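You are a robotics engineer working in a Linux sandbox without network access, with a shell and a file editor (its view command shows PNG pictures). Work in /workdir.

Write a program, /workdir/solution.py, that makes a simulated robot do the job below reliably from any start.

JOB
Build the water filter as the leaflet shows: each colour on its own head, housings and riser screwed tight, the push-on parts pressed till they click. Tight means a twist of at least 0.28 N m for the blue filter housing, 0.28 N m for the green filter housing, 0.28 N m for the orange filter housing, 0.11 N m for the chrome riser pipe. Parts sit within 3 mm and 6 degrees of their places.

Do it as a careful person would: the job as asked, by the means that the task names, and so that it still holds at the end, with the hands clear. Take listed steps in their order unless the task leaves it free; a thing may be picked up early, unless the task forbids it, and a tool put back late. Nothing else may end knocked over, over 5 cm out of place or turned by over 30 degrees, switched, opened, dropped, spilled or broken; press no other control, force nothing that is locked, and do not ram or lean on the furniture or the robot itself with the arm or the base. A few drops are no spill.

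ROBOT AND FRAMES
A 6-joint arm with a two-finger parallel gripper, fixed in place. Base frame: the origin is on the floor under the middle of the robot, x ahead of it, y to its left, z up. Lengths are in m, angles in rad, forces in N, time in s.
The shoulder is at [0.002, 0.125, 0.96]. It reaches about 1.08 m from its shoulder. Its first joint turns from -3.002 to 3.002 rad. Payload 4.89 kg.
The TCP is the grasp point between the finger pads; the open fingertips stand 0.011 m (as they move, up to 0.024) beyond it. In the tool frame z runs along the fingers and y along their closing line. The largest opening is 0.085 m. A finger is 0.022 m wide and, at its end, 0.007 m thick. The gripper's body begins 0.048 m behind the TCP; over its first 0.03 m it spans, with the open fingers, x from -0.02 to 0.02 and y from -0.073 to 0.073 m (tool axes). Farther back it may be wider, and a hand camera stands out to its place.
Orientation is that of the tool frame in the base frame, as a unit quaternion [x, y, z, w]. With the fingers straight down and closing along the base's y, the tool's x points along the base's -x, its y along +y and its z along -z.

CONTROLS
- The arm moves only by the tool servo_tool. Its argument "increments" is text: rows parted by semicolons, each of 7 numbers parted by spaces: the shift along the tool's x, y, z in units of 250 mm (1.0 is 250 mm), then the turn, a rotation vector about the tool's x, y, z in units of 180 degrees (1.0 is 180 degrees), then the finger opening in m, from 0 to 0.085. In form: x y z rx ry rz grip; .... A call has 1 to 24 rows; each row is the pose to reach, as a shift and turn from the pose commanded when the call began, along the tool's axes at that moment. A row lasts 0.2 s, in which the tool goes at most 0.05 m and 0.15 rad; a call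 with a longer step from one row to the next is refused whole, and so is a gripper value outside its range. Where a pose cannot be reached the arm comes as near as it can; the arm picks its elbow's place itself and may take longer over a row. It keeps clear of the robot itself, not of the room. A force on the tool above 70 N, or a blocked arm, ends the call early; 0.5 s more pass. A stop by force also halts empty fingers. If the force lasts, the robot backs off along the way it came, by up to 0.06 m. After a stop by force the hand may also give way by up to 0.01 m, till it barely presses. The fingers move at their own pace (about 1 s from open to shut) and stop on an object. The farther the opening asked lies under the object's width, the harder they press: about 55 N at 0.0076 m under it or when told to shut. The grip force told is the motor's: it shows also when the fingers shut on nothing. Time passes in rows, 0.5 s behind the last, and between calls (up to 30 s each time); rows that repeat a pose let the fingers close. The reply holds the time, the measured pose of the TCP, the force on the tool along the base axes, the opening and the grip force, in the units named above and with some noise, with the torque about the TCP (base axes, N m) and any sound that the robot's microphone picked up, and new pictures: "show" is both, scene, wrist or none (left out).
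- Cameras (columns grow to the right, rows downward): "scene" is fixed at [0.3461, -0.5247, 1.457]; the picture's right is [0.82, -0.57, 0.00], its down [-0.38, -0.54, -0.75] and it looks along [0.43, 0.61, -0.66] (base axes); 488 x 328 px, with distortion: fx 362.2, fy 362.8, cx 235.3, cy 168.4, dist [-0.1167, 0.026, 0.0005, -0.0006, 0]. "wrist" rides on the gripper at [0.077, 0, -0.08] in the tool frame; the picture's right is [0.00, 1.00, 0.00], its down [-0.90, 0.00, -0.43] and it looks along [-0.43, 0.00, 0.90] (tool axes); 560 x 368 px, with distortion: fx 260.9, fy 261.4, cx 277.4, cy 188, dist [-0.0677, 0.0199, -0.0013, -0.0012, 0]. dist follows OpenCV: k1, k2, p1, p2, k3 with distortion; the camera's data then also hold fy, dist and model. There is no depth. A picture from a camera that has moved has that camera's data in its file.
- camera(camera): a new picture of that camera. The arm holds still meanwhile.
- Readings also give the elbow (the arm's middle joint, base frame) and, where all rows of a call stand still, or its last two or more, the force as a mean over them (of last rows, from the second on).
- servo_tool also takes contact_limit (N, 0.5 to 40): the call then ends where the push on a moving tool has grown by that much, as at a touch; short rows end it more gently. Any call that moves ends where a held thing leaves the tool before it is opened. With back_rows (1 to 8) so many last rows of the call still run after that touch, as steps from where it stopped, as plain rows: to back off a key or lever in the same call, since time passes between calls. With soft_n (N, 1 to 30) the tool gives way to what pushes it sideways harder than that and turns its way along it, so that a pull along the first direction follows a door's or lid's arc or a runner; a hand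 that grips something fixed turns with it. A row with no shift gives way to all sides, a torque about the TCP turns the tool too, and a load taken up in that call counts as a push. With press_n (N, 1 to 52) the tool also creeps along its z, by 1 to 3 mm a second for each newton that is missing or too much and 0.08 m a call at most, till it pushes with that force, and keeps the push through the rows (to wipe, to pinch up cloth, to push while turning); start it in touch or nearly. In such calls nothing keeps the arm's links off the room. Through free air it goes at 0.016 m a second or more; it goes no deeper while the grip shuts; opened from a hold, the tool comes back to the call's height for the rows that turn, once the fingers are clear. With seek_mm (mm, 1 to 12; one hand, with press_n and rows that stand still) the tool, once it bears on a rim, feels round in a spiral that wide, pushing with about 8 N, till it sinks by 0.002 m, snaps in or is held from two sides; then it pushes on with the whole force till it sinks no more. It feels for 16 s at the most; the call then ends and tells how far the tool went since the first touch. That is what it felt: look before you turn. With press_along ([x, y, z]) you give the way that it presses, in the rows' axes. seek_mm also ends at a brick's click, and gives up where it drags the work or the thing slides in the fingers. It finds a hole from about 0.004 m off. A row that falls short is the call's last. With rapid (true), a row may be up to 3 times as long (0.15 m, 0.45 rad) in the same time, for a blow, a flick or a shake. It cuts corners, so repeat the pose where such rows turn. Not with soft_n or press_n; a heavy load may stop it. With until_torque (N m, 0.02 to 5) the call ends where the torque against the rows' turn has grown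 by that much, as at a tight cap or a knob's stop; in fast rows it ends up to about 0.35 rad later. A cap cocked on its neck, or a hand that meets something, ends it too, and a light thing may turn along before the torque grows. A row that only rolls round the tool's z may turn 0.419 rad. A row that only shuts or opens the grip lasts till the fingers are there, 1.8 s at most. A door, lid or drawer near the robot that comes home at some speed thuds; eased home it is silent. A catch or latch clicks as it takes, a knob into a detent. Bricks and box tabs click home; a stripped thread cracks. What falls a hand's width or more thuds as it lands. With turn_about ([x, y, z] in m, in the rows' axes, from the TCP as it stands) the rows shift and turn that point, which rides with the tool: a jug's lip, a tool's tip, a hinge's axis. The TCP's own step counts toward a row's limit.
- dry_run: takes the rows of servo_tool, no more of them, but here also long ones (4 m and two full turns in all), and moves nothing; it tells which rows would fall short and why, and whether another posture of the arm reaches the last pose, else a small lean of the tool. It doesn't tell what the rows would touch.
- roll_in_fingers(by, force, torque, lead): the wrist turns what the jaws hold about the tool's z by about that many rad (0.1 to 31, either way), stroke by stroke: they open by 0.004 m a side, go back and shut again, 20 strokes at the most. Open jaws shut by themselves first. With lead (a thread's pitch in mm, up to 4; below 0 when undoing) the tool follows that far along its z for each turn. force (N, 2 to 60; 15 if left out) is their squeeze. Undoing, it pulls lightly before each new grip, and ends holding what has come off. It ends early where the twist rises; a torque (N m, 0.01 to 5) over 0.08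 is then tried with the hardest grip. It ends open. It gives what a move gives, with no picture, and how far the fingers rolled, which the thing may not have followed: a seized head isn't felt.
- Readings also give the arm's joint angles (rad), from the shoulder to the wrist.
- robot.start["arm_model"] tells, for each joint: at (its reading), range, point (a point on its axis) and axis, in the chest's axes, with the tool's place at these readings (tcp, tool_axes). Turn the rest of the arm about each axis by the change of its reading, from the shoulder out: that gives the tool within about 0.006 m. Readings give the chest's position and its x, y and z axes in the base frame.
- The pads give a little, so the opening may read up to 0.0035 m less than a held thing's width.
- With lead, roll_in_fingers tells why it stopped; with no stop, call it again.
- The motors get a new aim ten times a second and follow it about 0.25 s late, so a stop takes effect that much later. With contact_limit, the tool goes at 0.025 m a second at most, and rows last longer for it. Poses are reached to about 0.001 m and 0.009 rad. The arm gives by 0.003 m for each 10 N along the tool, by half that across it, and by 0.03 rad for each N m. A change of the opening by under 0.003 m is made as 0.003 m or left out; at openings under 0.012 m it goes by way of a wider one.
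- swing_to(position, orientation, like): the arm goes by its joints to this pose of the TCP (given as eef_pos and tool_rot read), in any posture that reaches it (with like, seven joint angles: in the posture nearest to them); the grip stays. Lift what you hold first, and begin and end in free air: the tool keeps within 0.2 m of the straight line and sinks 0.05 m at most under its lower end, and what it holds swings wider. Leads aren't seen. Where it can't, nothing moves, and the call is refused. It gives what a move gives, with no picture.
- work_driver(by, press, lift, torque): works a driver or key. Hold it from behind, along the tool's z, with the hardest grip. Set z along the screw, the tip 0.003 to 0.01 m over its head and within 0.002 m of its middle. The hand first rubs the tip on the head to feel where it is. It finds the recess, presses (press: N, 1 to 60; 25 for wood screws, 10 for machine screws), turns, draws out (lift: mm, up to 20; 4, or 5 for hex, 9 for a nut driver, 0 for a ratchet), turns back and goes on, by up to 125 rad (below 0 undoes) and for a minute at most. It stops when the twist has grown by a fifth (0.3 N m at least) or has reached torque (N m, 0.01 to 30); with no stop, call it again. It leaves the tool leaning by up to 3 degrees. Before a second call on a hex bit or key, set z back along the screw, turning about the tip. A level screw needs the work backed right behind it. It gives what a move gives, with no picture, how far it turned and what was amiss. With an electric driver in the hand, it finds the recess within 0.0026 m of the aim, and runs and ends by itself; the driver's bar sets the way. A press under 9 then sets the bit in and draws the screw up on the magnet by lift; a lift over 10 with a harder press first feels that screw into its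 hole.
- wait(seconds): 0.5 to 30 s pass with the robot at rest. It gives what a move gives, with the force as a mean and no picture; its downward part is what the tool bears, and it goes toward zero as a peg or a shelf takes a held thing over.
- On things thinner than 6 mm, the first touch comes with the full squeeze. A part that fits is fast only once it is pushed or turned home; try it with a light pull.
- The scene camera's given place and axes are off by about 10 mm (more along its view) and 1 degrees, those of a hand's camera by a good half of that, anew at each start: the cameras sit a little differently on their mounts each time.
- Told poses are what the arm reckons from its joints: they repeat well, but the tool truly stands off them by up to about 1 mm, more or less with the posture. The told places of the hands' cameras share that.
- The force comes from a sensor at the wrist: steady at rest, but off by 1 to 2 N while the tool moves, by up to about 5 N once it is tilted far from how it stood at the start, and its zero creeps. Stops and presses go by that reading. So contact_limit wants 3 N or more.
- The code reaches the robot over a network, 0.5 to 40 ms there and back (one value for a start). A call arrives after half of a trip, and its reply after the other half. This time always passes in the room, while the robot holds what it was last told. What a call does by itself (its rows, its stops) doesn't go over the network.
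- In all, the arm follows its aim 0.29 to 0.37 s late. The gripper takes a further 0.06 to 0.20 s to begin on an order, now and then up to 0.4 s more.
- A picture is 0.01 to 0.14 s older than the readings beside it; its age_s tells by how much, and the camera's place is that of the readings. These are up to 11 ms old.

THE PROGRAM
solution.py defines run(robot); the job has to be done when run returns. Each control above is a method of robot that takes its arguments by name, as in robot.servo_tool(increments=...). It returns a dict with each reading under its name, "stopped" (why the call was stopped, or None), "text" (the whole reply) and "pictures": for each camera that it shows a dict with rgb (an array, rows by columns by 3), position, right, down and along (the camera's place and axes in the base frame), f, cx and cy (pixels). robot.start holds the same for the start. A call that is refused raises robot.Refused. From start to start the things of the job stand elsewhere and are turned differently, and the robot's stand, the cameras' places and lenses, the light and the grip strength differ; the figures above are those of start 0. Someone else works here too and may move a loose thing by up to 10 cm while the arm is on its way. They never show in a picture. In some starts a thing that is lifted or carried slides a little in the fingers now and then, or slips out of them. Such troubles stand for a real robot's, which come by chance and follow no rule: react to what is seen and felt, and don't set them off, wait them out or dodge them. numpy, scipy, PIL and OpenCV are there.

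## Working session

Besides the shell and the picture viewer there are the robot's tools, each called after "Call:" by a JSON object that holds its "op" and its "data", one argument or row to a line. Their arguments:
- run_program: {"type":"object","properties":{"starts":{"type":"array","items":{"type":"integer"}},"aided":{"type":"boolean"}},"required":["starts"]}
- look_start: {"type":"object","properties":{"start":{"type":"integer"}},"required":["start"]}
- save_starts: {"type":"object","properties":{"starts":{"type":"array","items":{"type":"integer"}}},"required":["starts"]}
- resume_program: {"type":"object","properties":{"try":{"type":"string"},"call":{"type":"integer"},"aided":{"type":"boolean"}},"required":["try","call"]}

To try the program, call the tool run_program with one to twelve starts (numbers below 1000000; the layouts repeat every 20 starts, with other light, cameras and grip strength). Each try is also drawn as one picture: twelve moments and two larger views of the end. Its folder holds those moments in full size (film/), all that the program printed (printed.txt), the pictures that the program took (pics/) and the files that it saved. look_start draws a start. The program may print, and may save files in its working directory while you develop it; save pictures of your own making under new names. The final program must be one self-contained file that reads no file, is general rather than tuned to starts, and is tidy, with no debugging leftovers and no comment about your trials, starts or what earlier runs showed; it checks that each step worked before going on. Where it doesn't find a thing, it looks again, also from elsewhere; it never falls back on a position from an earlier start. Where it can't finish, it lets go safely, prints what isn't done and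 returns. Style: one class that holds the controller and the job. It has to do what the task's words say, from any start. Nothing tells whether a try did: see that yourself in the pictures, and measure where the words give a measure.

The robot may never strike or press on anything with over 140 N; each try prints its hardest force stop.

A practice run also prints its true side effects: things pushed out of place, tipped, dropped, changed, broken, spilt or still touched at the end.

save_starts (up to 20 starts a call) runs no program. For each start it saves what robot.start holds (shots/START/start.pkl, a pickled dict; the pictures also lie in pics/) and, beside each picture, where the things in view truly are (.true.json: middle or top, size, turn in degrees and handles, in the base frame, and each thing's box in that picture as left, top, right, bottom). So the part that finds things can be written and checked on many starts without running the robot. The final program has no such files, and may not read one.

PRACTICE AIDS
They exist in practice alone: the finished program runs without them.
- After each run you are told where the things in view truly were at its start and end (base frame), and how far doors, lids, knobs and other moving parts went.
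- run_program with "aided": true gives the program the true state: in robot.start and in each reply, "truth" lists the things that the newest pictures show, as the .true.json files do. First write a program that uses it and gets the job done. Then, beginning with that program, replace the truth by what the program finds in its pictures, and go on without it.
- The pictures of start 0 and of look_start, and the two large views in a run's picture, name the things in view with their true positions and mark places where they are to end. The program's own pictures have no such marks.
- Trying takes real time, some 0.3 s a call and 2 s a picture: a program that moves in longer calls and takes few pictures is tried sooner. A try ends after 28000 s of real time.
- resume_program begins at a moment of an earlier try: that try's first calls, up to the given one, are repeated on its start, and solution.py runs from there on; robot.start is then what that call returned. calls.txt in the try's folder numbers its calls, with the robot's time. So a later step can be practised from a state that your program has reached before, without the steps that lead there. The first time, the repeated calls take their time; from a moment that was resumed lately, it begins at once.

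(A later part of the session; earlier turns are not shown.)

```bash
cd /workdir; cat mk.sh; ./mk.sh final; grep -nE 'DEV|dev\(|off\(|mark\(' solution.py | head; awk 'length>120' solution.py | wc -l; wc -l solution.py; diff old/final_031.py solution.py
```

```text
#!/bin/bash
# ./mk.sh [state.pkl]  dev build;  ./mk.sh final
cd /workdir
if [ "$1" = final ]; then
  cat src/*.py | grep -v '# DEV$' | sed 's/^              self\.\(find_base\|survey\)()/            self.\1()/' > solution.py
else
  cat src/*.py dev/hook.py > solution.py; echo "RESUME = '$1'" >> solution.py
fi
python -c "import ast;ast.parse(open('/workdir/solution.py').read())" && wc -l solution.py
1823 solution.py
0
1823 solution.py
637a638
>         self.doubts = []  # places where the part in work seemed to be, but could not be had
1003,1004c1004,1008
<     def track_base(self, views, start):
<         """Refines the base's pose by its dots. False if they aren't there, None if they are hidden."""
---
>     def track_base(self, views, start, least=0.62):
>         """Refines the base's pose by its dots. False if they aren't there, None if they are hidden.
> 
>         least is the share of their outlines that has to be found; one dot alone also fits a turned base.
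>         """
1017c1021
<         if found < (0.3 if np.mean(tints) > 0.25 else 0.75):
---
>         if found < (least if np.mean(tints) > 0.25 else 0.75):
1035,1036c1039,1041
<                 guess = shifted(guess, ray * (self.base[2, 3] - guess[2, 3]) / ray[2])
<             if self.track_base([view], self.base if guess is None else guess):
---
>                 if self.track_base([view], shifted(guess, ray * (self.base[2, 3] - guess[2, 3]) / ray[2]), 0.45):
>                     return False
>             if self.track_base([view], self.base):
1164a1170,1172
>     def doubts_about(self, part, T):
>         return sum(norm(middle_of(part.name, T) - place) < 0.03 for place in self.doubts)
> 
1178c1186,1190
<             found = [(match, *self.rate(views, group[0], T))
---
>             if name == "elbow" and "housings" in self.trays:  # that tray is as grey as the elbow
>                 corners = itertools.product(*np.outer(TRAY_HALVES["housings"] + 6 * MM, (-1, 1)), (0, TRAY_RIM))
>                 tray = apply(self.trays["housings"], list(corners))
>                 views = [paint_out(view, [tray]) for view in views]
>             found = [(np.sqrt(match) * 0.8 ** min(self.doubts_about(group[0], T), 3), *self.rate(views, group[0], T))
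1180c1192
<             found.sort(key=lambda f: -f[1] * np.sqrt(f[0]))
---
>             found.sort(key=lambda f: -f[0] * f[1])
1182,1183c1194,1196
<                 free = [(score, T) for _, score, T in found if self.is_free(part, T)][:1 + (name in ARMED)]
<                 score, T = max((self.polish(views, part, *f) for f in free), key=lambda f: f[0], default=(0, None))
---
>                 free = [f for f in found if self.is_free(part, f[2])][:1 + (name in ARMED)]
>                 polished = [(weight, *self.polish(views, part, score, T)) for weight, score, T in free]
>                 _, score, T = max(polished, key=lambda f: f[0] * f[1], default=(0, 0, None))
1320a1334,1335
>             if part.pose is not None:
>                 self.doubts += 3 * [middle_of(part.name, part.pose)]
1455c1470
<         self.held, self.way = part, way
---
>         self.held, self.way, self.doubts = part, way, []
1762a1778,1784
>     def doubt(self, part):
>         """What can't be gripped three times in a row may not be the part at all: it is then looked for anew."""
>         if part.pose is not None and self.misplacement(part)[0] > 0.03:
>             self.doubts.append(middle_of(part.name, part.pose))
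>             if self.doubts_about(part, part.pose) % 3 == 0:
>                 part.pose = None
> 
1765c1787
<         for _ in range(12):
---
>         for _ in range(16):
1774a1797
>                 self.doubt(part)
```

```bash
cd /workdir; cp -r src old/src_032; cp solution.py old/final_032.py; sed -n 1,700p solution.py
```

```text
"""Builds the water filter of the leaflet, guided by the wrist camera and the force sensor.

Poses are 4 x 4 matrices in the robot's frame. A part's own frame has its origin in the middle of
its lower end and z along its axis; the arm of the elbow and of the spout points along its -y.
The filter base's frame lies on its top face, with x to its right and y to its back.
"""
import functools
import itertools
from types import SimpleNamespace

import cv2
import numpy as np
from scipy import ndimage
from scipy.optimize import least_squares
from scipy.spatial.transform import Rotation

MM = 0.001
X, Y, Z = np.eye(3)
norm = np.linalg.norm
inv = np.linalg.inv


# ------------------------------------------------------------------------------------- geometry
def rot(vector):
    return cv2.Rodrigues(np.array(vector, float))[0]


def rotvec(R):
    return Rotation.from_matrix(R).as_rotvec()


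def pose(p=(0, 0, 0), R=np.eye(3)):
    T = np.eye(4)
    T[:3, :3], T[:3, 3] = R, p
    return T


def nudge(x):
    """The pose made of a shift and a rotation vector."""
    return pose(x[:3], rot(x[3:6]))


def shifted(T, d):
    return pose(T[:3, 3] + d, T[:3, :3])


def apply(T, points):
    return np.asarray(points) @ T[:3, :3].T + T[:3, 3]


def unit(v):
    return v / (norm(v, axis=-1, keepdims=True) + 1e-12)


def heading(angle):
    return np.array([np.cos(angle), np.sin(angle), 0.0])


def azimuth(v):
    return np.arctan2(v[1], v[0])


def wrap(angle, about=0.0):
    return (angle - about + np.pi) % (2 * np.pi) - np.pi + about


def swing(a, b):
    """The least rotation vector that takes direction a to direction b."""
    axis = np.cross(a, b)
    return unit(axis) * np.arctan2(norm(axis), a @ b)


def hanging(yaw, lean=(0, 0, 0)):
    """The tool with its fingers down, turned about the vertical and then leant."""
    return rot(lean) @ rot(yaw * Z) @ np.diag([-1.0, 1.0, -1.0])


def yaw_and_lean(R):
    lean = swing(-Z, R[:, 2])
    return azimuth(-(rot(-lean) @ R)[:, 0]), lean


def tilt(T):
    """The angle between a frame's z and the vertical, whichever way it points."""
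    return np.arccos(min(1.0, abs(T[2, 2])))


def circle(count):
    angles = np.arange(count) * 2 * np.pi / count
    return np.c_[np.cos(angles), np.sin(angles), np.zeros(count)]


# A solid is a cone between two points: (a, b, radius at a, radius at b, whether its rims show).
def lathe(sections, at=(0, 0, 0), axis=Z):
    """Solids round an axis from (from, to, radius, end radius), in mm."""
    return np.array([np.r_[MM * np.r_[at + axis * z0, at + axis * z1, r0, r1], 1]
                     for z0, z1, r0, r1 in sections])


def tube(points, radius):
    return np.array([np.r_[MM * np.r_[a, b, radius, radius], 0] for a, b in zip(points, points[1:])])


def placed(T, solids):
    return np.c_[apply(T, solids[:, :3]), apply(T, solids[:, 3:6]), solids[:, 6:]]


def across(axis):
    first = unit(np.cross(axis, [0.31, 0.52, 0.79]))
    return first, np.cross(axis, first)


def on_surface(solids, along, angle):
    """Surface points, one on each solid, and the direction round the axis there."""
    span = solids[:, 3:6] - solids[:, :3]
    first, second = across(unit(span))
    radial = first * np.cos(angle)[:, None] + second * np.sin(angle)[:, None]
    radius = solids[:, 6] + (solids[:, 7] - solids[:, 6]) * along
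    points = solids[:, :3] + span * along[:, None] + radial * radius[:, None]
    return points, np.cross(unit(span), radial)


def hidden(solids, points, eye, skin=0.3 * MM):
    """Which points lie behind or inside the solids, seen from the eye."""
    span = solids[:, 3:6] - solids[:, :3]
    length, axis = norm(span, axis=1)[:, None], unit(span)[:, None]
    start, ray = points[None] - solids[:, None, :3], (eye - points)[None]
    height, climb = (start * axis).sum(-1), (ray * axis).sum(-1) + 1e-12
    t0, t1 = (skin - height) / climb, (length - skin - height) / climb
    enter, leave = np.maximum(np.minimum(t0, t1), 0), np.minimum(np.maximum(t0, t1), 1)
    start, ray = start - height[..., None] * axis, ray - climb[..., None] * axis
    t = np.clip(-(start * ray).sum(-1) / ((ray ** 2).sum(-1) + 1e-12), enter, leave)
    radius = solids[:, 6:7] + (solids[:, 7:8] - solids[:, 6:7]) * (height + t * climb) / length
    inside = norm(start + t[..., None] * ray, axis=-1) < radius - skin
    return ((leave > enter) & (length > 2 * skin) & inside).any(0)


def outline(solids, eye, spacing):
    """Points and tangents of the rims and flanks that the eye sees."""
    rows = []
    for i, solid in enumerate(solids):
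        span, to_eye = solid[3:6] - solid[:3], eye - solid[:3]
        length, axis = norm(span), unit(span)
        for end in ((0, 1) if length > 0.5 * MM else (1,)) if solid[8] else ():
            count = max(10, int(2 * np.pi * solid[6 + end] / spacing))
            rows += [(i, end, 2 * np.pi * k / count, 0) for k in range(count)]
        side = np.array(across(axis)) @ to_eye
        graze = (solid[6] - (solid[6] - solid[7]) / length * (to_eye @ axis)) / (norm(side) + 1e-9)
        count = round(length * norm(side) / norm(to_eye) / spacing)
        if abs(graze) < 1:
            rows += [(i, (k + 0.5) / count, azimuth(side) + sign * np.arccos(graze), 1)
                     for sign in (-1, 1) for k in range(count)]
    index, along, angle, flank = np.array(rows).T
    chosen = solids[index.astype(int)]
    points, tangents = on_surface(chosen, along, angle)
    tangents = np.where(flank[:, None], unit(on_surface(chosen, along + 0.01, angle)[0] - points), tangents)
    seen = ~hidden(solids, points, eye)
    return points[seen], tangents[seen]


def solid_distance(solids, points):
    """Each point's distance from the nearest solid, below zero inside."""
    span = solids[:, 3:6] - solids[:, :3]
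    axis, half = unit(span), norm(span, axis=1) / 2
    offset = points[:, None] - (solids[:, :3] + span / 2)
    height = np.einsum("psk,sk->ps", offset, axis)
    out = np.sqrt(np.maximum((offset ** 2).sum(-1) - height ** 2, 0)) - solids[:, 6:8].max(1)
    beyond = abs(height) - half
    return (np.hypot(np.maximum(out, 0), np.maximum(beyond, 0)) + np.minimum(np.maximum(out, beyond), 0)).min(1)


def box(T, low, high):
    """A box between two corners in the frame T: its middle, its three axes and its half sizes."""
    return np.vstack([apply(T, np.add(low, high) / 2), T[:3, :3].T, np.subtract(high, low) / 2])


def box_distance(boxes, points):
    """Each point's distance from the nearest box, below zero inside."""
    axes = boxes[:, 1:4]
    local = (points @ axes.reshape(-1, 3).T).reshape(len(points), -1, 3) - np.einsum("bik,bk->bi", axes, boxes[:, 0])
    out = abs(local) - boxes[:, 4]
    return (norm(np.maximum(out, 0), axis=2) + np.minimum(out.max(2), 0)).min(1)


def fingertip(opening):
    """How far the fingertips stand beyond the TCP; the linkage swings them out as they close."""
    return np.sqrt(0.0567 ** 2 - (0.037 - (0.085 - opening) / 2) ** 2) - 0.032


def finger_points(opening, side):
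    """Points on one finger's skin, in the tool's frame."""
    back = np.array([0, 3, 6.5, 10, 14, 19, 25, 31, 37]) * MM
    thick = np.interp(back, [0, 0.010, 0.036], [0.007, 0.012, 0.015])
    return np.array([(x, side * (opening / 2 + share * t), fingertip(opening) - b)
                     for b, t in zip(back, thick) for share in (0, 0.5, 1)
                     for x in np.linspace(-0.011, 0.011, 7 if b < 0.012 else 3)])


def linkage_balls(opening):
    """Balls (x, y, z, radius) that cover the links behind the fingers."""
    half, tip = opening / 2, fingertip(opening)
    inner, outer = np.array([half + 0.0075, tip - 0.0445]), np.array([half + 0.0255, tip - 0.051])
    links = ((inner, outer, 0.008), (inner, (0.0132, -0.0775), 0.013), (outer, (0.06, -0.08), 0.006))
    return np.array([(x, side * y, z, 0.007) for a, b, width in links for y, z in np.linspace(a, b, 5)
                     for x in (-width, 0, width) for side in (-1, 1)])


# The palm, the wrist, and the camera with its bracket.
HAND_BALLS = np.array([(0, 0, -0.102, 0.042), (0, 0, -0.14, 0.048), (0, 0, -0.19, 0.052), (0, 0, -0.245, 0.068),
                       (0.05, 0, -0.11, 0.025), (0.083, -0.012, -0.092, 0.028), (0.083, 0.012, -0.092, 0.028)])
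TO_CAMERA = unit(np.array([0.077, 0, -0.09]))


def as_balls(points):
    return np.c_[points, np.zeros(len(points))]


def moved(T, balls):
    return np.c_[apply(T, balls[:, :3]), balls[:, 3]]


@functools.lru_cache(maxsize=None)
def hand_balls(opening):
    fingers = as_balls(np.vstack([finger_points(opening, side) for side in (-1, 1)]))
    return np.vstack([fingers, linkage_balls(opening), HAND_BALLS])


# ------------------------------------------------------------------------------------- pictures
def project(view, points, camera=None):
    camera = view.camera if camera is None else camera
    local = (points - camera[:3, 3]) @ camera[:3, :3]
    depth = np.maximum(local[..., 2], MM)
    x, y = np.clip(local[..., 0] / depth, -1.6, 1.6), np.clip(local[..., 1] / depth, -1.6, 1.6)
    k1, k2, p1, p2, k3 = view.dist
    r2 = x * x + y * y
    k = 1 + r2 * (k1 + r2 * (k2 + r2 * k3))
    return np.stack([x * k + 2 * p1 * x * y + p2 * (r2 + 2 * x * x),
                     y * k + p1 * (r2 + 2 * y * y) + 2 * p2 * x * y], -1) * view.focal + view.centre


def on_plane(view, pixels, z):
    """Where the rays through these pixels meet the level plane at height z."""
    K = np.array([[view.focal[0], 0, view.centre[0]], [0, view.focal[1], view.centre[1]], [0, 0, 1]])
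    flat = cv2.undistortPoints(np.array(pixels, float).reshape(-1, 1, 2), K, view.dist)[:, 0]
    rays = np.c_[flat, np.ones(len(flat))] @ view.camera[:3, :3].T
    return view.camera[:3, 3] + rays * ((z - view.camera[2, 3]) / rays[:, 2:])


def sample(image, pixels):
    if image.ndim == 3:
        return np.stack([sample(image[..., c], pixels) for c in range(image.shape[2])], -1)
    return ndimage.map_coordinates(image, [pixels[..., 1], pixels[..., 0]], order=1, mode="nearest")


def in_sight(view, points, blockers=()):
    """Which points are in the picture and behind neither the fingers nor the blocking solids."""
    seen = sample(view.clear, project(view, points)) > 0.99
    return seen & ~hidden(blockers, points, view.camera[:3, 3]) if len(blockers) else seen


def image_normals(view, points, tangents):
    pixels = project(view, points)
    along = unit(project(view, points + 0.1 * MM * tangents) - pixels)
    return pixels, along, np.c_[-along[:, 1], along[:, 0]]


def find_edges(view, points, tangents, reach):
    """The best edge within reach (pixels) across each outline point: place, normal and weight."""
    pixels, along, normal = image_normals(view, points, tangents)
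    steps = np.arange(-reach - 1, reach + 1.01, 0.5)
    line = pixels[:, None] + normal[:, None] * steps[:, None]
    profile = np.mean([sample(view.image, line + k * along[:, None]) for k in (-0.8, 0, 0.8)], axis=0)
    slope = norm(profile[:, 2:] - profile[:, :-2], axis=-1)
    before, here, after, steps = slope[:, :-2], slope[:, 1:-1], slope[:, 2:], steps[2:-2]
    score = ((here >= before) & (here >= after)) * np.sqrt(here) * np.exp(-(steps / reach) ** 2)
    best = np.arange(len(points)), score.argmax(1)
    a, b, c = before[best], here[best], after[best]
    offset = steps[best[1]] + 0.5 * np.clip(0.5 * (a - c) / (a - 2 * b + c - 1e-9), -0.5, 0.5)
    return pixels + normal * offset[:, None], normal, np.clip((b - 3) / 20, 0, 1) * (score[best] > 0)


def find_cord(view, points, tangents, reach):
    """Like find_edges, for the middle of a sealing ring's dark cord."""
    pixels, _, normal = image_normals(view, points, tangents)
    half = view.focal[0] * CORD / ((points - view.camera[:3, 3]) @ view.camera[:3, 2])
    steps = np.arange(-reach, reach + 0.01, 0.25)
    light = np.log(view.image.max(2) + 15)

    def at(offset):
        return sample(light, pixels[:, None] + normal[:, None] * (steps + offset[:, None])[..., None])

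    falls, rises = np.maximum(at(-half - 1) - at(1 - half), 0), np.maximum(at(half + 1) - at(half - 1), 0)
    score = np.sqrt(falls * rises) * np.exp(-0.5 * (steps / reach) ** 2)
    return pixels + normal * steps[score.argmax(1), None], normal, np.clip(score.max(1) / 0.3 - 0.2, 0, 1)


def fit(views, model, x, spread, reaches, blockers=(), solids=None):
    """Fits a model to the edges in the views.

    model(x) gives the thing's pose and the camera's correction; spread is how far each unknown may
    be off. Without solids the thing is a sealing ring. Returns x and the share of outline found.
    """
    x = np.array(x, float)
    first, stiffness = x.copy(), 1 / np.array(spread, float) ** 2
    for reach in reaches:
        T, correction = model(x)
        found = []
        for view in views:
            view.camera = view.told @ correction
            if solids is None:
                points, tangents = RING_RADIUS * circle(72) + CORD * Z, np.cross(Z, circle(72))
            else:
                points, tangents = outline(solids, apply(inv(T), view.camera[:3, 3]), 1.5 * MM)
            seen = in_sight(view, apply(T, points), blockers)
            if seen.any():
                finder = find_cord if solids is None else find_edges
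                found.append((view, points[seen],
                              *finder(view, apply(T, points[seen]), tangents[seen] @ T[:3, :3].T, reach)))
        if not found:
            return first, 0.0

        def misses(y):
            T, correction = model(y)
            return np.concatenate([((project(v, apply(T, p), v.told @ correction) - edge) * n).sum(1)
                                   for v, p, edge, n, _ in found])

        weight, miss = np.concatenate([f[-1] for f in found]), misses(x)
        J = np.array([(misses(x + 1e-5 * d) - miss) / 1e-5 for d in np.eye(len(x))]).T
        step = np.zeros(len(x))
        for _ in range(7):
            w = weight / (1 + ((miss + J @ step) / (0.3 * reach)) ** 2)
            step = -np.linalg.solve((J.T * w) @ J + np.diag(stiffness), (J.T * w) @ miss + stiffness * (x - first))
        x = x + step
    return x, float(np.sum(weight * (abs(miss + J @ step) < 0.8)) / max(len(weight), 20))


# Hue, its tolerance (degrees) and the least saturation.
HUES = {"blue": (218, 28, 0.33), "green": (130, 35, 0.2), "orange": (26, 14, 0.38), "red": (358, 14, 0.33)}


def hue_match(image, colour):
    """How well each pixel has the colour's hue, from 0 to 1, and its saturation."""
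    hue, saturation, value = cv2.split(cv2.cvtColor(np.float32(image / 255), cv2.COLOR_RGB2HSV))
    middle, width, _ = HUES[colour]
    off = abs((hue - middle + 180) % 360 - 180)
    return np.clip(3 - 2.5 * off / width, 0, 1) * (value > 0.06), saturation


def round_spots(view, colour):
    """Middles and radii (pixels) of the compact patches of a colour, at several strengths."""
    match, saturation = hue_match(view.image, colour)
    spots = []
    for level in (0.15, 0.25, 0.4, 0.55):
        mask = (match > 0.5) & (saturation > level) & (view.clear > 0)
< truncated lines 355-443 >
... r, height in
                         (((-133, -34, 0), 5, 10.5), ((33, -41, 0), 4.5, 12), ((132, -4, 0), 6, 13))])
RING_RADIUS, CORD = 25.15 * MM, 2 * MM
TRAY_FLOOR, TRAY_RIM, POST_TOP = 6 * MM, 14 * MM, 23 * MM
POSTS = np.vstack([lathe([(6, 23, 22.8, 22.8)], (x, -81, 0)) for x in (-76, 0, 76)])
TRAY_PEGS = np.vstack([lathe([(6, 16, 4.5, 4.5)], (x, 79, 0)) for x in (-70, 0, 75)])
TRAY_HALVES = {"fittings": np.array([120, 125]) * MM, "housings": np.array([120, 110]) * MM}
SPOUT_BEND = [(0, 0, 36), (0, 0, 54), (0, -3.7, 63), (0, -12, 66.5), (0, -44, 66.5), (0, -52, 63), (0, -55, 55),
              (0, -55, 42)]
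ELBOW = np.vstack([lathe([(0, 28.5, 9.5, 9.5), (28.5, 30, 9.5, 8.5)]),
                   lathe([(0, 20, 6.4, 6.4), (20, 25, 4, 4)], (0, 0, 22.5), -Y)])
SPOUT_BODY = lathe([(0, 34, 12.5, 12.5), (34, 36, 12.5, 10.5)])


RING_CORD = circle(24)[np.arange(-1, 24)] * RING_RADIUS / MM + 2 * Z


def kind(edges, patches, radius, length, holds=(), entry=0, bulk=None):
    """A kind of part: the solids whose edges show, those that show its colour, and those it fills.

    entry is how far above its seat it first meets what it goes over.
    """
    return SimpleNamespace(edges=edges, patches=patches, bulk=edges if bulk is None else bulk,
                           radius=radius * MM, length=length * MM, holds=holds, entry=entry * MM)


def hold(width, span, heights, cost=0.0, offset=0.0):
    """A place to grip: its width, its stretch of the axis and heights to aim at, in mm.

    With an offset its middle lies that far along y, and the fingers have to close that way.
    """
    return SimpleNamespace(width=width * MM, span=np.array(span) * MM, heights=np.array(heights) * MM,
                           cost=cost, offset=offset * MM)


KINDS = {
    "knob": kind(lathe([(0, 21, 11.8, 11.8), (21, 22, 11.8, 10.8)]), [lathe([(0, 22, 11.5, 11.5)])], 12, 22,
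                 [hold(23.6, (1, 21), (13, 18))], 12),
    "elbow": kind(ELBOW, [ELBOW], 9.5, 30,
                  [hold(19, (1, 28), (20, 9, 4)), hold(34.5, (19.5, 25.5), (22.5,), 1.0, -7.75)], 10.5),
    "ring": kind(None, [tube(RING_CORD, 1.5)], 27.2, 4, entry=22, bulk=tube(RING_CORD, 2)),
    "cartridge": kind(lathe([(0, 14, 17.5, 17.5), (14, 68, 17, 17), (68, 76.5, 17.5, 17.5), (76.5, 78, 17.5, 16)]),
                      [lathe([(0, 14, 17, 17)]), lathe([(68, 78, 17, 17)])], 17.5, 78,
                      [hold(35, (1, 77), (66, 45))], 12),
    "riser": kind(lathe([(0, 19, 12.8, 12.8), (19, 22, 12.8, 8), (22, 118, 8, 8), (118, 130, 4.4, 4.4)]),
                  [lathe([(0, 22, 12.8, 12.8)]), lathe([(85, 122, 8, 8)])], 13, 130,
                  [hold(16, (25, 117), (105, 65))], 13),
    "housing": kind(lathe([(0, 22, 27.3, 27.3), (92, 102, 26.8, 26.8), (102, 105, 26.8, 24), (105, 113, 4.5, 4.5)]),
                    [lathe([(0, 22, 27, 27)]), lathe([(92, 105, 26.5, 26.5)])], 27.3, 105,
                    [hold(53.6, (92, 102), (97,)), hold(53, (25, 90), (55,), 3.0)], 90,
                    lathe([(0, 105, 27.3, 27.3), (105, 113, 4.5, 4.5)])),
    "cap": kind(lathe([(0, 14, 9, 9), (14, 15, 9, 8)]), [lathe([(0, 15, 8.5, 8.5)])], 9, 15,
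                [hold(18, (1, 14), (8, 13))], 8),
    "spout": kind(np.vstack([SPOUT_BODY, tube(SPOUT_BEND, 3.5)]),
                  [lathe([(0, 36, 10, 10)]), tube(SPOUT_BEND[1:], 3.5)], 12.5, 36,
                  [hold(25, (1, 34), (24, 12)), hold(10, (38, 54), (46,), 5.0)], 12,
                  np.vstack([SPOUT_BODY, tube(SPOUT_BEND, 5)])),
}
ARMED = ("elbow", "spout")
SOCKETED = ("knob", "cartridge", "cap")  # their ends are told apart by the hole in the lower one
# The least score at which a part counts as seen.
SURE = {"knob": 0.22, "elbow": 0.16, "ring": 0.45, "cartridge": 0.18, "riser": 0.15, "housing": 0.2, "cap": 0.2,
        "spout": 0.18}
FIRM = 52  # a push (N) that takes any push-on part home
STOOD_UP_FIRST = ("housing", "cartridge")
TALL = ("housing", "cartridge", "riser")
# Screwed parts: the fingers' squeeze (N), the twist to reach (N m), the lead (mm), and how far
# below the part's top the fingertips grip.
THREADS = {"riser": (15, 0.16, 1.5, 38 * MM), "housing": (25, 0.4, 3.0, 13 * MM)}
# The leaflet's steps in their order: part, colour and seat on the base (mm).
STEPS = [("knob", "black", (33, -41, 0)), ("elbow", "grey", (-133, -34, 0)),
         *(("ring", "black", (x, HEAD_Y, 0)) for x in HEAD_X.values()),
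         *(("cartridge", colour, (x, HEAD_Y, HEAD_TOP)) for colour, x in HEAD_X.items()),
         ("riser", "chrome", (132, -4, 0)),
         *(("housing", colour, (x, HEAD_Y, 3.5)) for colour, x in HEAD_X.items()),
         *(("cap", "red", (x, HEAD_Y, 108.5)) for x in HEAD_X.values()),
         ("spout", "chrome", (132, -4, 118))]
PLAINEST_FIRST = ("housing", "cartridge", "cap", "ring", "knob", "riser", "spout", "elbow")


def stances(name):
    """The ways a part rests on a level floor at the origin, and the turns about the vertical to try."""
    shape, turns = KINDS[name], np.arange(36) * np.pi / 18
    found = [(np.eye(4), turns if name in ARMED else [0.0])]
    if name != "ring":
        for roll in {"elbow": (0.16, np.pi - 0.16), "spout": (0.07, np.pi - 0.07)}.get(name, (0.0,)):
            R = rot(np.pi / 2 * Y) @ rot((np.pi + roll) * Z)
            found.append((pose([-shape.length / 2, 0, shape.radius], R), turns))
    return found


def middle_of(name, T):
    return apply(T, KINDS[name].length / 2 * Z)


def end_for_end(name, T):
    return T @ pose(KINDS[name].length * Z, rot(np.pi * X))


def grasp(cost, tool, width, margin, standoff, family):
    """A way to grip: the tool's pose in the part's frame. A family differs only by a turn of the part."""
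    return SimpleNamespace(cost=cost, tool=tool, width=width, opening=round(width + margin, 4),
                           standoff=standoff, family=family)


def body_grasps(name, T, floor):
    """Ways to grip a part with the pads on two sides of its axis, the fingertips clear of the floor."""
    up, upright = T[2, :3], T[2, 2] > 0.9
    level = azimuth(up) + np.pi / 2 if tilt(T) > 0.3 else 0.0 if name in ARMED else azimuth(T[1, :3])
    for place, turn, pitch in itertools.product(KINDS[name].holds, level + np.arange(24) * np.pi / 12,
                                                range(-165, 181, 15)):
        closing = heading(turn)
        R = rot(np.radians(pitch) * closing) @ np.c_[np.cross(Z, closing), closing, -Z]
        lean = np.degrees(np.arccos(np.clip(-R[:, 2] @ up, -1, 1)))
        if abs(closing @ up) > 0.55 or lean > 63 or (place.offset and abs(closing[1]) < 0.97):
            continue
        posture = 0.08 * lean if upright else 0.04 * abs(abs(pitch) - 45) + 0.1 * max(lean - 45, 0)
        posture += place.cost + 6 * abs(closing @ up) + 0.4 * (1 + T[0, :3] @ R[:, 0])
        posture += 12 * max(R[2] @ TO_CAMERA - 0.85, 0)
        tip, centre = fingertip(place.width), closing * closing[1] * place.offset
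        ends = np.array([(x, y * (place.width / 2 + 0.012), tip) for x in (-0.011, 0.011) for y in (-1, 1)])
        line = np.outer(np.arange(place.span[0] + MM / 2, place.span[1], MM), Z)
        for height, x in itertools.product(place.heights, (0, -5.5 * MM, 5.5 * MM)):
            touching = pose(centre + height * Z - R @ [x, 0, tip], R)
            deepest = (apply(T @ touching, ends)[:, 2].min() - floor - 1.8 * MM) / np.cos(np.radians(lean))
            across_pad, _, along_pad = ((line - touching[:3, 3]) @ R).T
            standoff = 0.035 + (max(KINDS[name].length - height, 0) if upright else 0)
            for bite in {round(min(b * MM, deepest), 4) for b in (17, 10, 6, 4, 2.5)}:
                contact = np.sum((abs(across_pad) < 10 * MM) & (abs(tip + bite - along_pad - 0.016) < 0.015))
                if contact < 5 or bite < 1.5 * MM:
                    continue
                cost = posture + 0.35 * max(min(len(line), 14) - contact, 0) + 60 * abs(x)
                cost += 0.1 * max(7 - bite / MM, 0) ** 2 + 30 * abs(place.heights[0] - height)
                for margin, dearer in ((12 * MM, 0), (7 * MM, 2.5)):
                    yield grasp(cost + dearer, shifted(touching, bite * R[:, 2]), place.width, margin, standoff,
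                                (place.width, pitch, height, x, bite, margin, turn if name in ARMED else 0))


def end_grasps(name, T):
    """Ways to grip a small lying part by its two ends, for which the upper half of them is enough."""
    length, down = KINDS[name].length, unit(-T[2, :3] * [1, 1, 0])
    for side, lean, bite in itertools.product((-1, 1), (0, -0.3, 0.3), np.array([5, 2, 0, -1.5, -3]) * MM):
        R = rot(lean * Z) @ np.c_[np.cross(side * Z, down), side * Z, down]
        cost = 1 + 3 * abs(lean) + 0.04 * (5 - bite / MM) ** 2 + 0.4 * (1 + T[0, :3] @ R[:, 0])
        for margin, dearer in ((12 * MM, 0), (7 * MM, 2.5)):
            yield grasp(cost + dearer, pose(length / 2 * Z + (bite - fingertip(length)) * R[:, 2], R), length, margin,
                        0.035, (length, side, lean, bite, margin))


def wall_grasps(T, floor):
    """Ways to pinch a ring by its cord, at its highest point if it leans."""
    up = T[2, :3]
    for turn, side, lean in itertools.product(azimuth(up) + np.arange(12) * np.pi / 6, (-1, 1), (0, 0.17)):
        point = apply(T, (RING_RADIUS - 1.25 * MM) * heading(turn) + CORD * Z)
        outward = unit(T[:3, :3] @ heading(turn) * [1, 1, 0])
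        R = hanging(azimuth(side * outward) - np.pi / 2, lean * np.cross(outward, Z))
        depth = min(3.5 * MM, point[2] - floor - 0.3 * MM)
        drop = RING_RADIUS * (norm(up[:2]) - heading(turn) @ up)
        if drop < 1.2 * MM and (tilt(T) > 0.25 or not lean):
            cost = 3 * abs(tilt(T) / 2 - lean) + 0.4 * (1 + R[0, 0])
            yield grasp(cost, inv(T) @ pose(point + (depth - fingertip(0.005)) * R[:, 2], R),
                        5.5 * MM, 9.5 * MM, 0.03, (turn, side, lean))


def righting(ways):
    """Those grasps that come from above once the part is upright."""
    return [way for way in ways if way.tool[2, 2] < -0.25]

ARM_GIVE = np.array([0.15, 0.15, 0.3]) * MM  # for each newton along the tool's axes


class FilterBuilder:
    """The arm's controller and the job."""

    def __init__(self, robot):
        self.robot = robot
        self.reply = robot.start
        self.grip = 0.085
        model = robot.start["arm_model"]
        self.joints = [i for i, (low, high) in enumerate(model["range"]) if high > low]
        chest = np.array(robot.start["chest position"])
        self.limits = np.array(model["range"])[self.joints]
        self.rest_angles = np.array(model["at"])[self.joints]
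        self.rest_points = np.array(model["point"])[self.joints] + chest
        self.rest_axes = unit(np.array(model["axis"])[self.joints])
        self.rest_tool = pose(np.array(model["tcp"]) + chest, self.tool[:3, :3])
        self.correction = np.eye(4)  # from the camera's told pose to its true one
        self.white = np.ones(3, np.float32)
        self.base, self.table = None, 0.0
        self.trays = {}
        self.parts = [SimpleNamespace(name=name, colour=colour, seat=pose(np.array(seat) * MM), pose=None,
                                      fast=False, done=False, moves=0, turns=0, missed=[])
                      for name, colour, seat in STEPS]
        self.held, self.in_hand = None, np.eye(4)  # the part in the fingers, and its pose in the tool's frame
        self.way, self.taken_from = None, np.eye(4)  # its grasp, and where it was
        self.doubts = []  # places where the part in work seemed to be, but could not be had
        self.clicked = False
        self.mount = inv(self.tool) @ self.make_view(robot.start).told

    # ------------------------------------------------------------------------------ kinematics
    @property
    def tool(self):
        return pose(self.reply["eef_pos"], Rotation.from_quat(self.reply["tool_rot"]).as_matrix())

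    @property
    def angles(self):
        return np.array(self.reply["joint angles"])[self.joints]

    def forward(self, angles):
        """The tool's pose, and a point on each joint's axis with that axis."""
        T, points, axes = np.eye(4), [], []
        for axis, point, change in zip(self.rest_axes, self.rest_points, angles - self.rest_angles):
            points.append(apply(T, point))
            axes.append(T[:3, :3] @ axis)
            R = rot(axis * change)
            T = T @ pose(point - R @ point, R)
        return T @ self.rest_tool, np.array(points), np.array(axes)

    def solve(self, T):
        """Joint angles for a pose in the arm's present posture, or None if it is out of easy reach."""
        angles = self.rest_angles.copy()
        turn = azimuth(T[:3, 3]) - azimuth(self.rest_tool[:3, 3])
        angles[0] += turn
        angles[5] += turn - wrap(yaw_and_lean(T[:3, :3])[0] - yaw_and_lean(self.rest_tool[:3, :3])[0])
        for _ in range(25):
            now, points, axes = self.forward(angles)
            error = np.r_[T[:3, 3] - now[:3, 3], 0.3 * rotvec(T[:3, :3] @ now[:3, :3].T)]
            if norm(error) < 0.3 * MM:
                angles[5] = wrap(angles[5])
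                inside = (angles > self.limits[:, 0] + 0.2).all() and (angles < self.limits[:, 1] - 0.2).all()
                return angles if inside and angles[2] > 0.33 else None
            J = np.vstack([np.cross(axes, now[:3, 3] - points).T, 0.3 * axes.T])
            step = np.linalg.solve(J.T @ J + 1e-4 * np.eye(6), J.T @ error)
            angles += step * min(1, 0.4 / abs(step).max())
        return None

    def within_reach(self, T):
        """The pose, leant outward and turned as little as the arm needs; None if that doesn't help."""
        outward = np.cross(unit(T[:3, 3] * [1, 1, 0]), Z)
        for lean, turn in itertools.product(np.arange(0, 0.9, 0.1), (0, 0.35, -0.35)):
            leant = pose(T[:3, 3], rot(outward * lean) @ T[:3, :3] @ rot(turn * Z))
            if self.solve(leant) is not None:
                return leant
        return None

    def arc(self, start, goal):
        """Poses along a straight line, turning the way round that keeps the last joint in its range."""
        (yaw0, lean0), (yaw1, lean1) = yaw_and_lean(start[:3, :3]), yaw_and_lean(goal[:3, :3])
        q0, q1 = (self.angles if q is None else q for q in (self.solve(start), self.solve(goal)))
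        turn = wrap(yaw1 - yaw0, (q1[0] - q1[5]) - (q0[0] - q0[5]))
        shift = goal[:3, 3] - start[:3, 3]
        count = int(max(norm(shift) / 0.045, (abs(turn) + norm(lean1 - lean0)) / 0.135)) + 1
        return [pose(start[:3, 3] + s * shift, hanging(yaw0 + s * turn, lean0 + s * (lean1 - lean0)))
                for s in np.arange(1, count + 1) / count]

    # --------------------------------------------------------------------------- keeping clear
    def surroundings(self, ignored=None, wary=False):
        """What the hand has to keep clear of: floors and walls as boxes, and solids.
```

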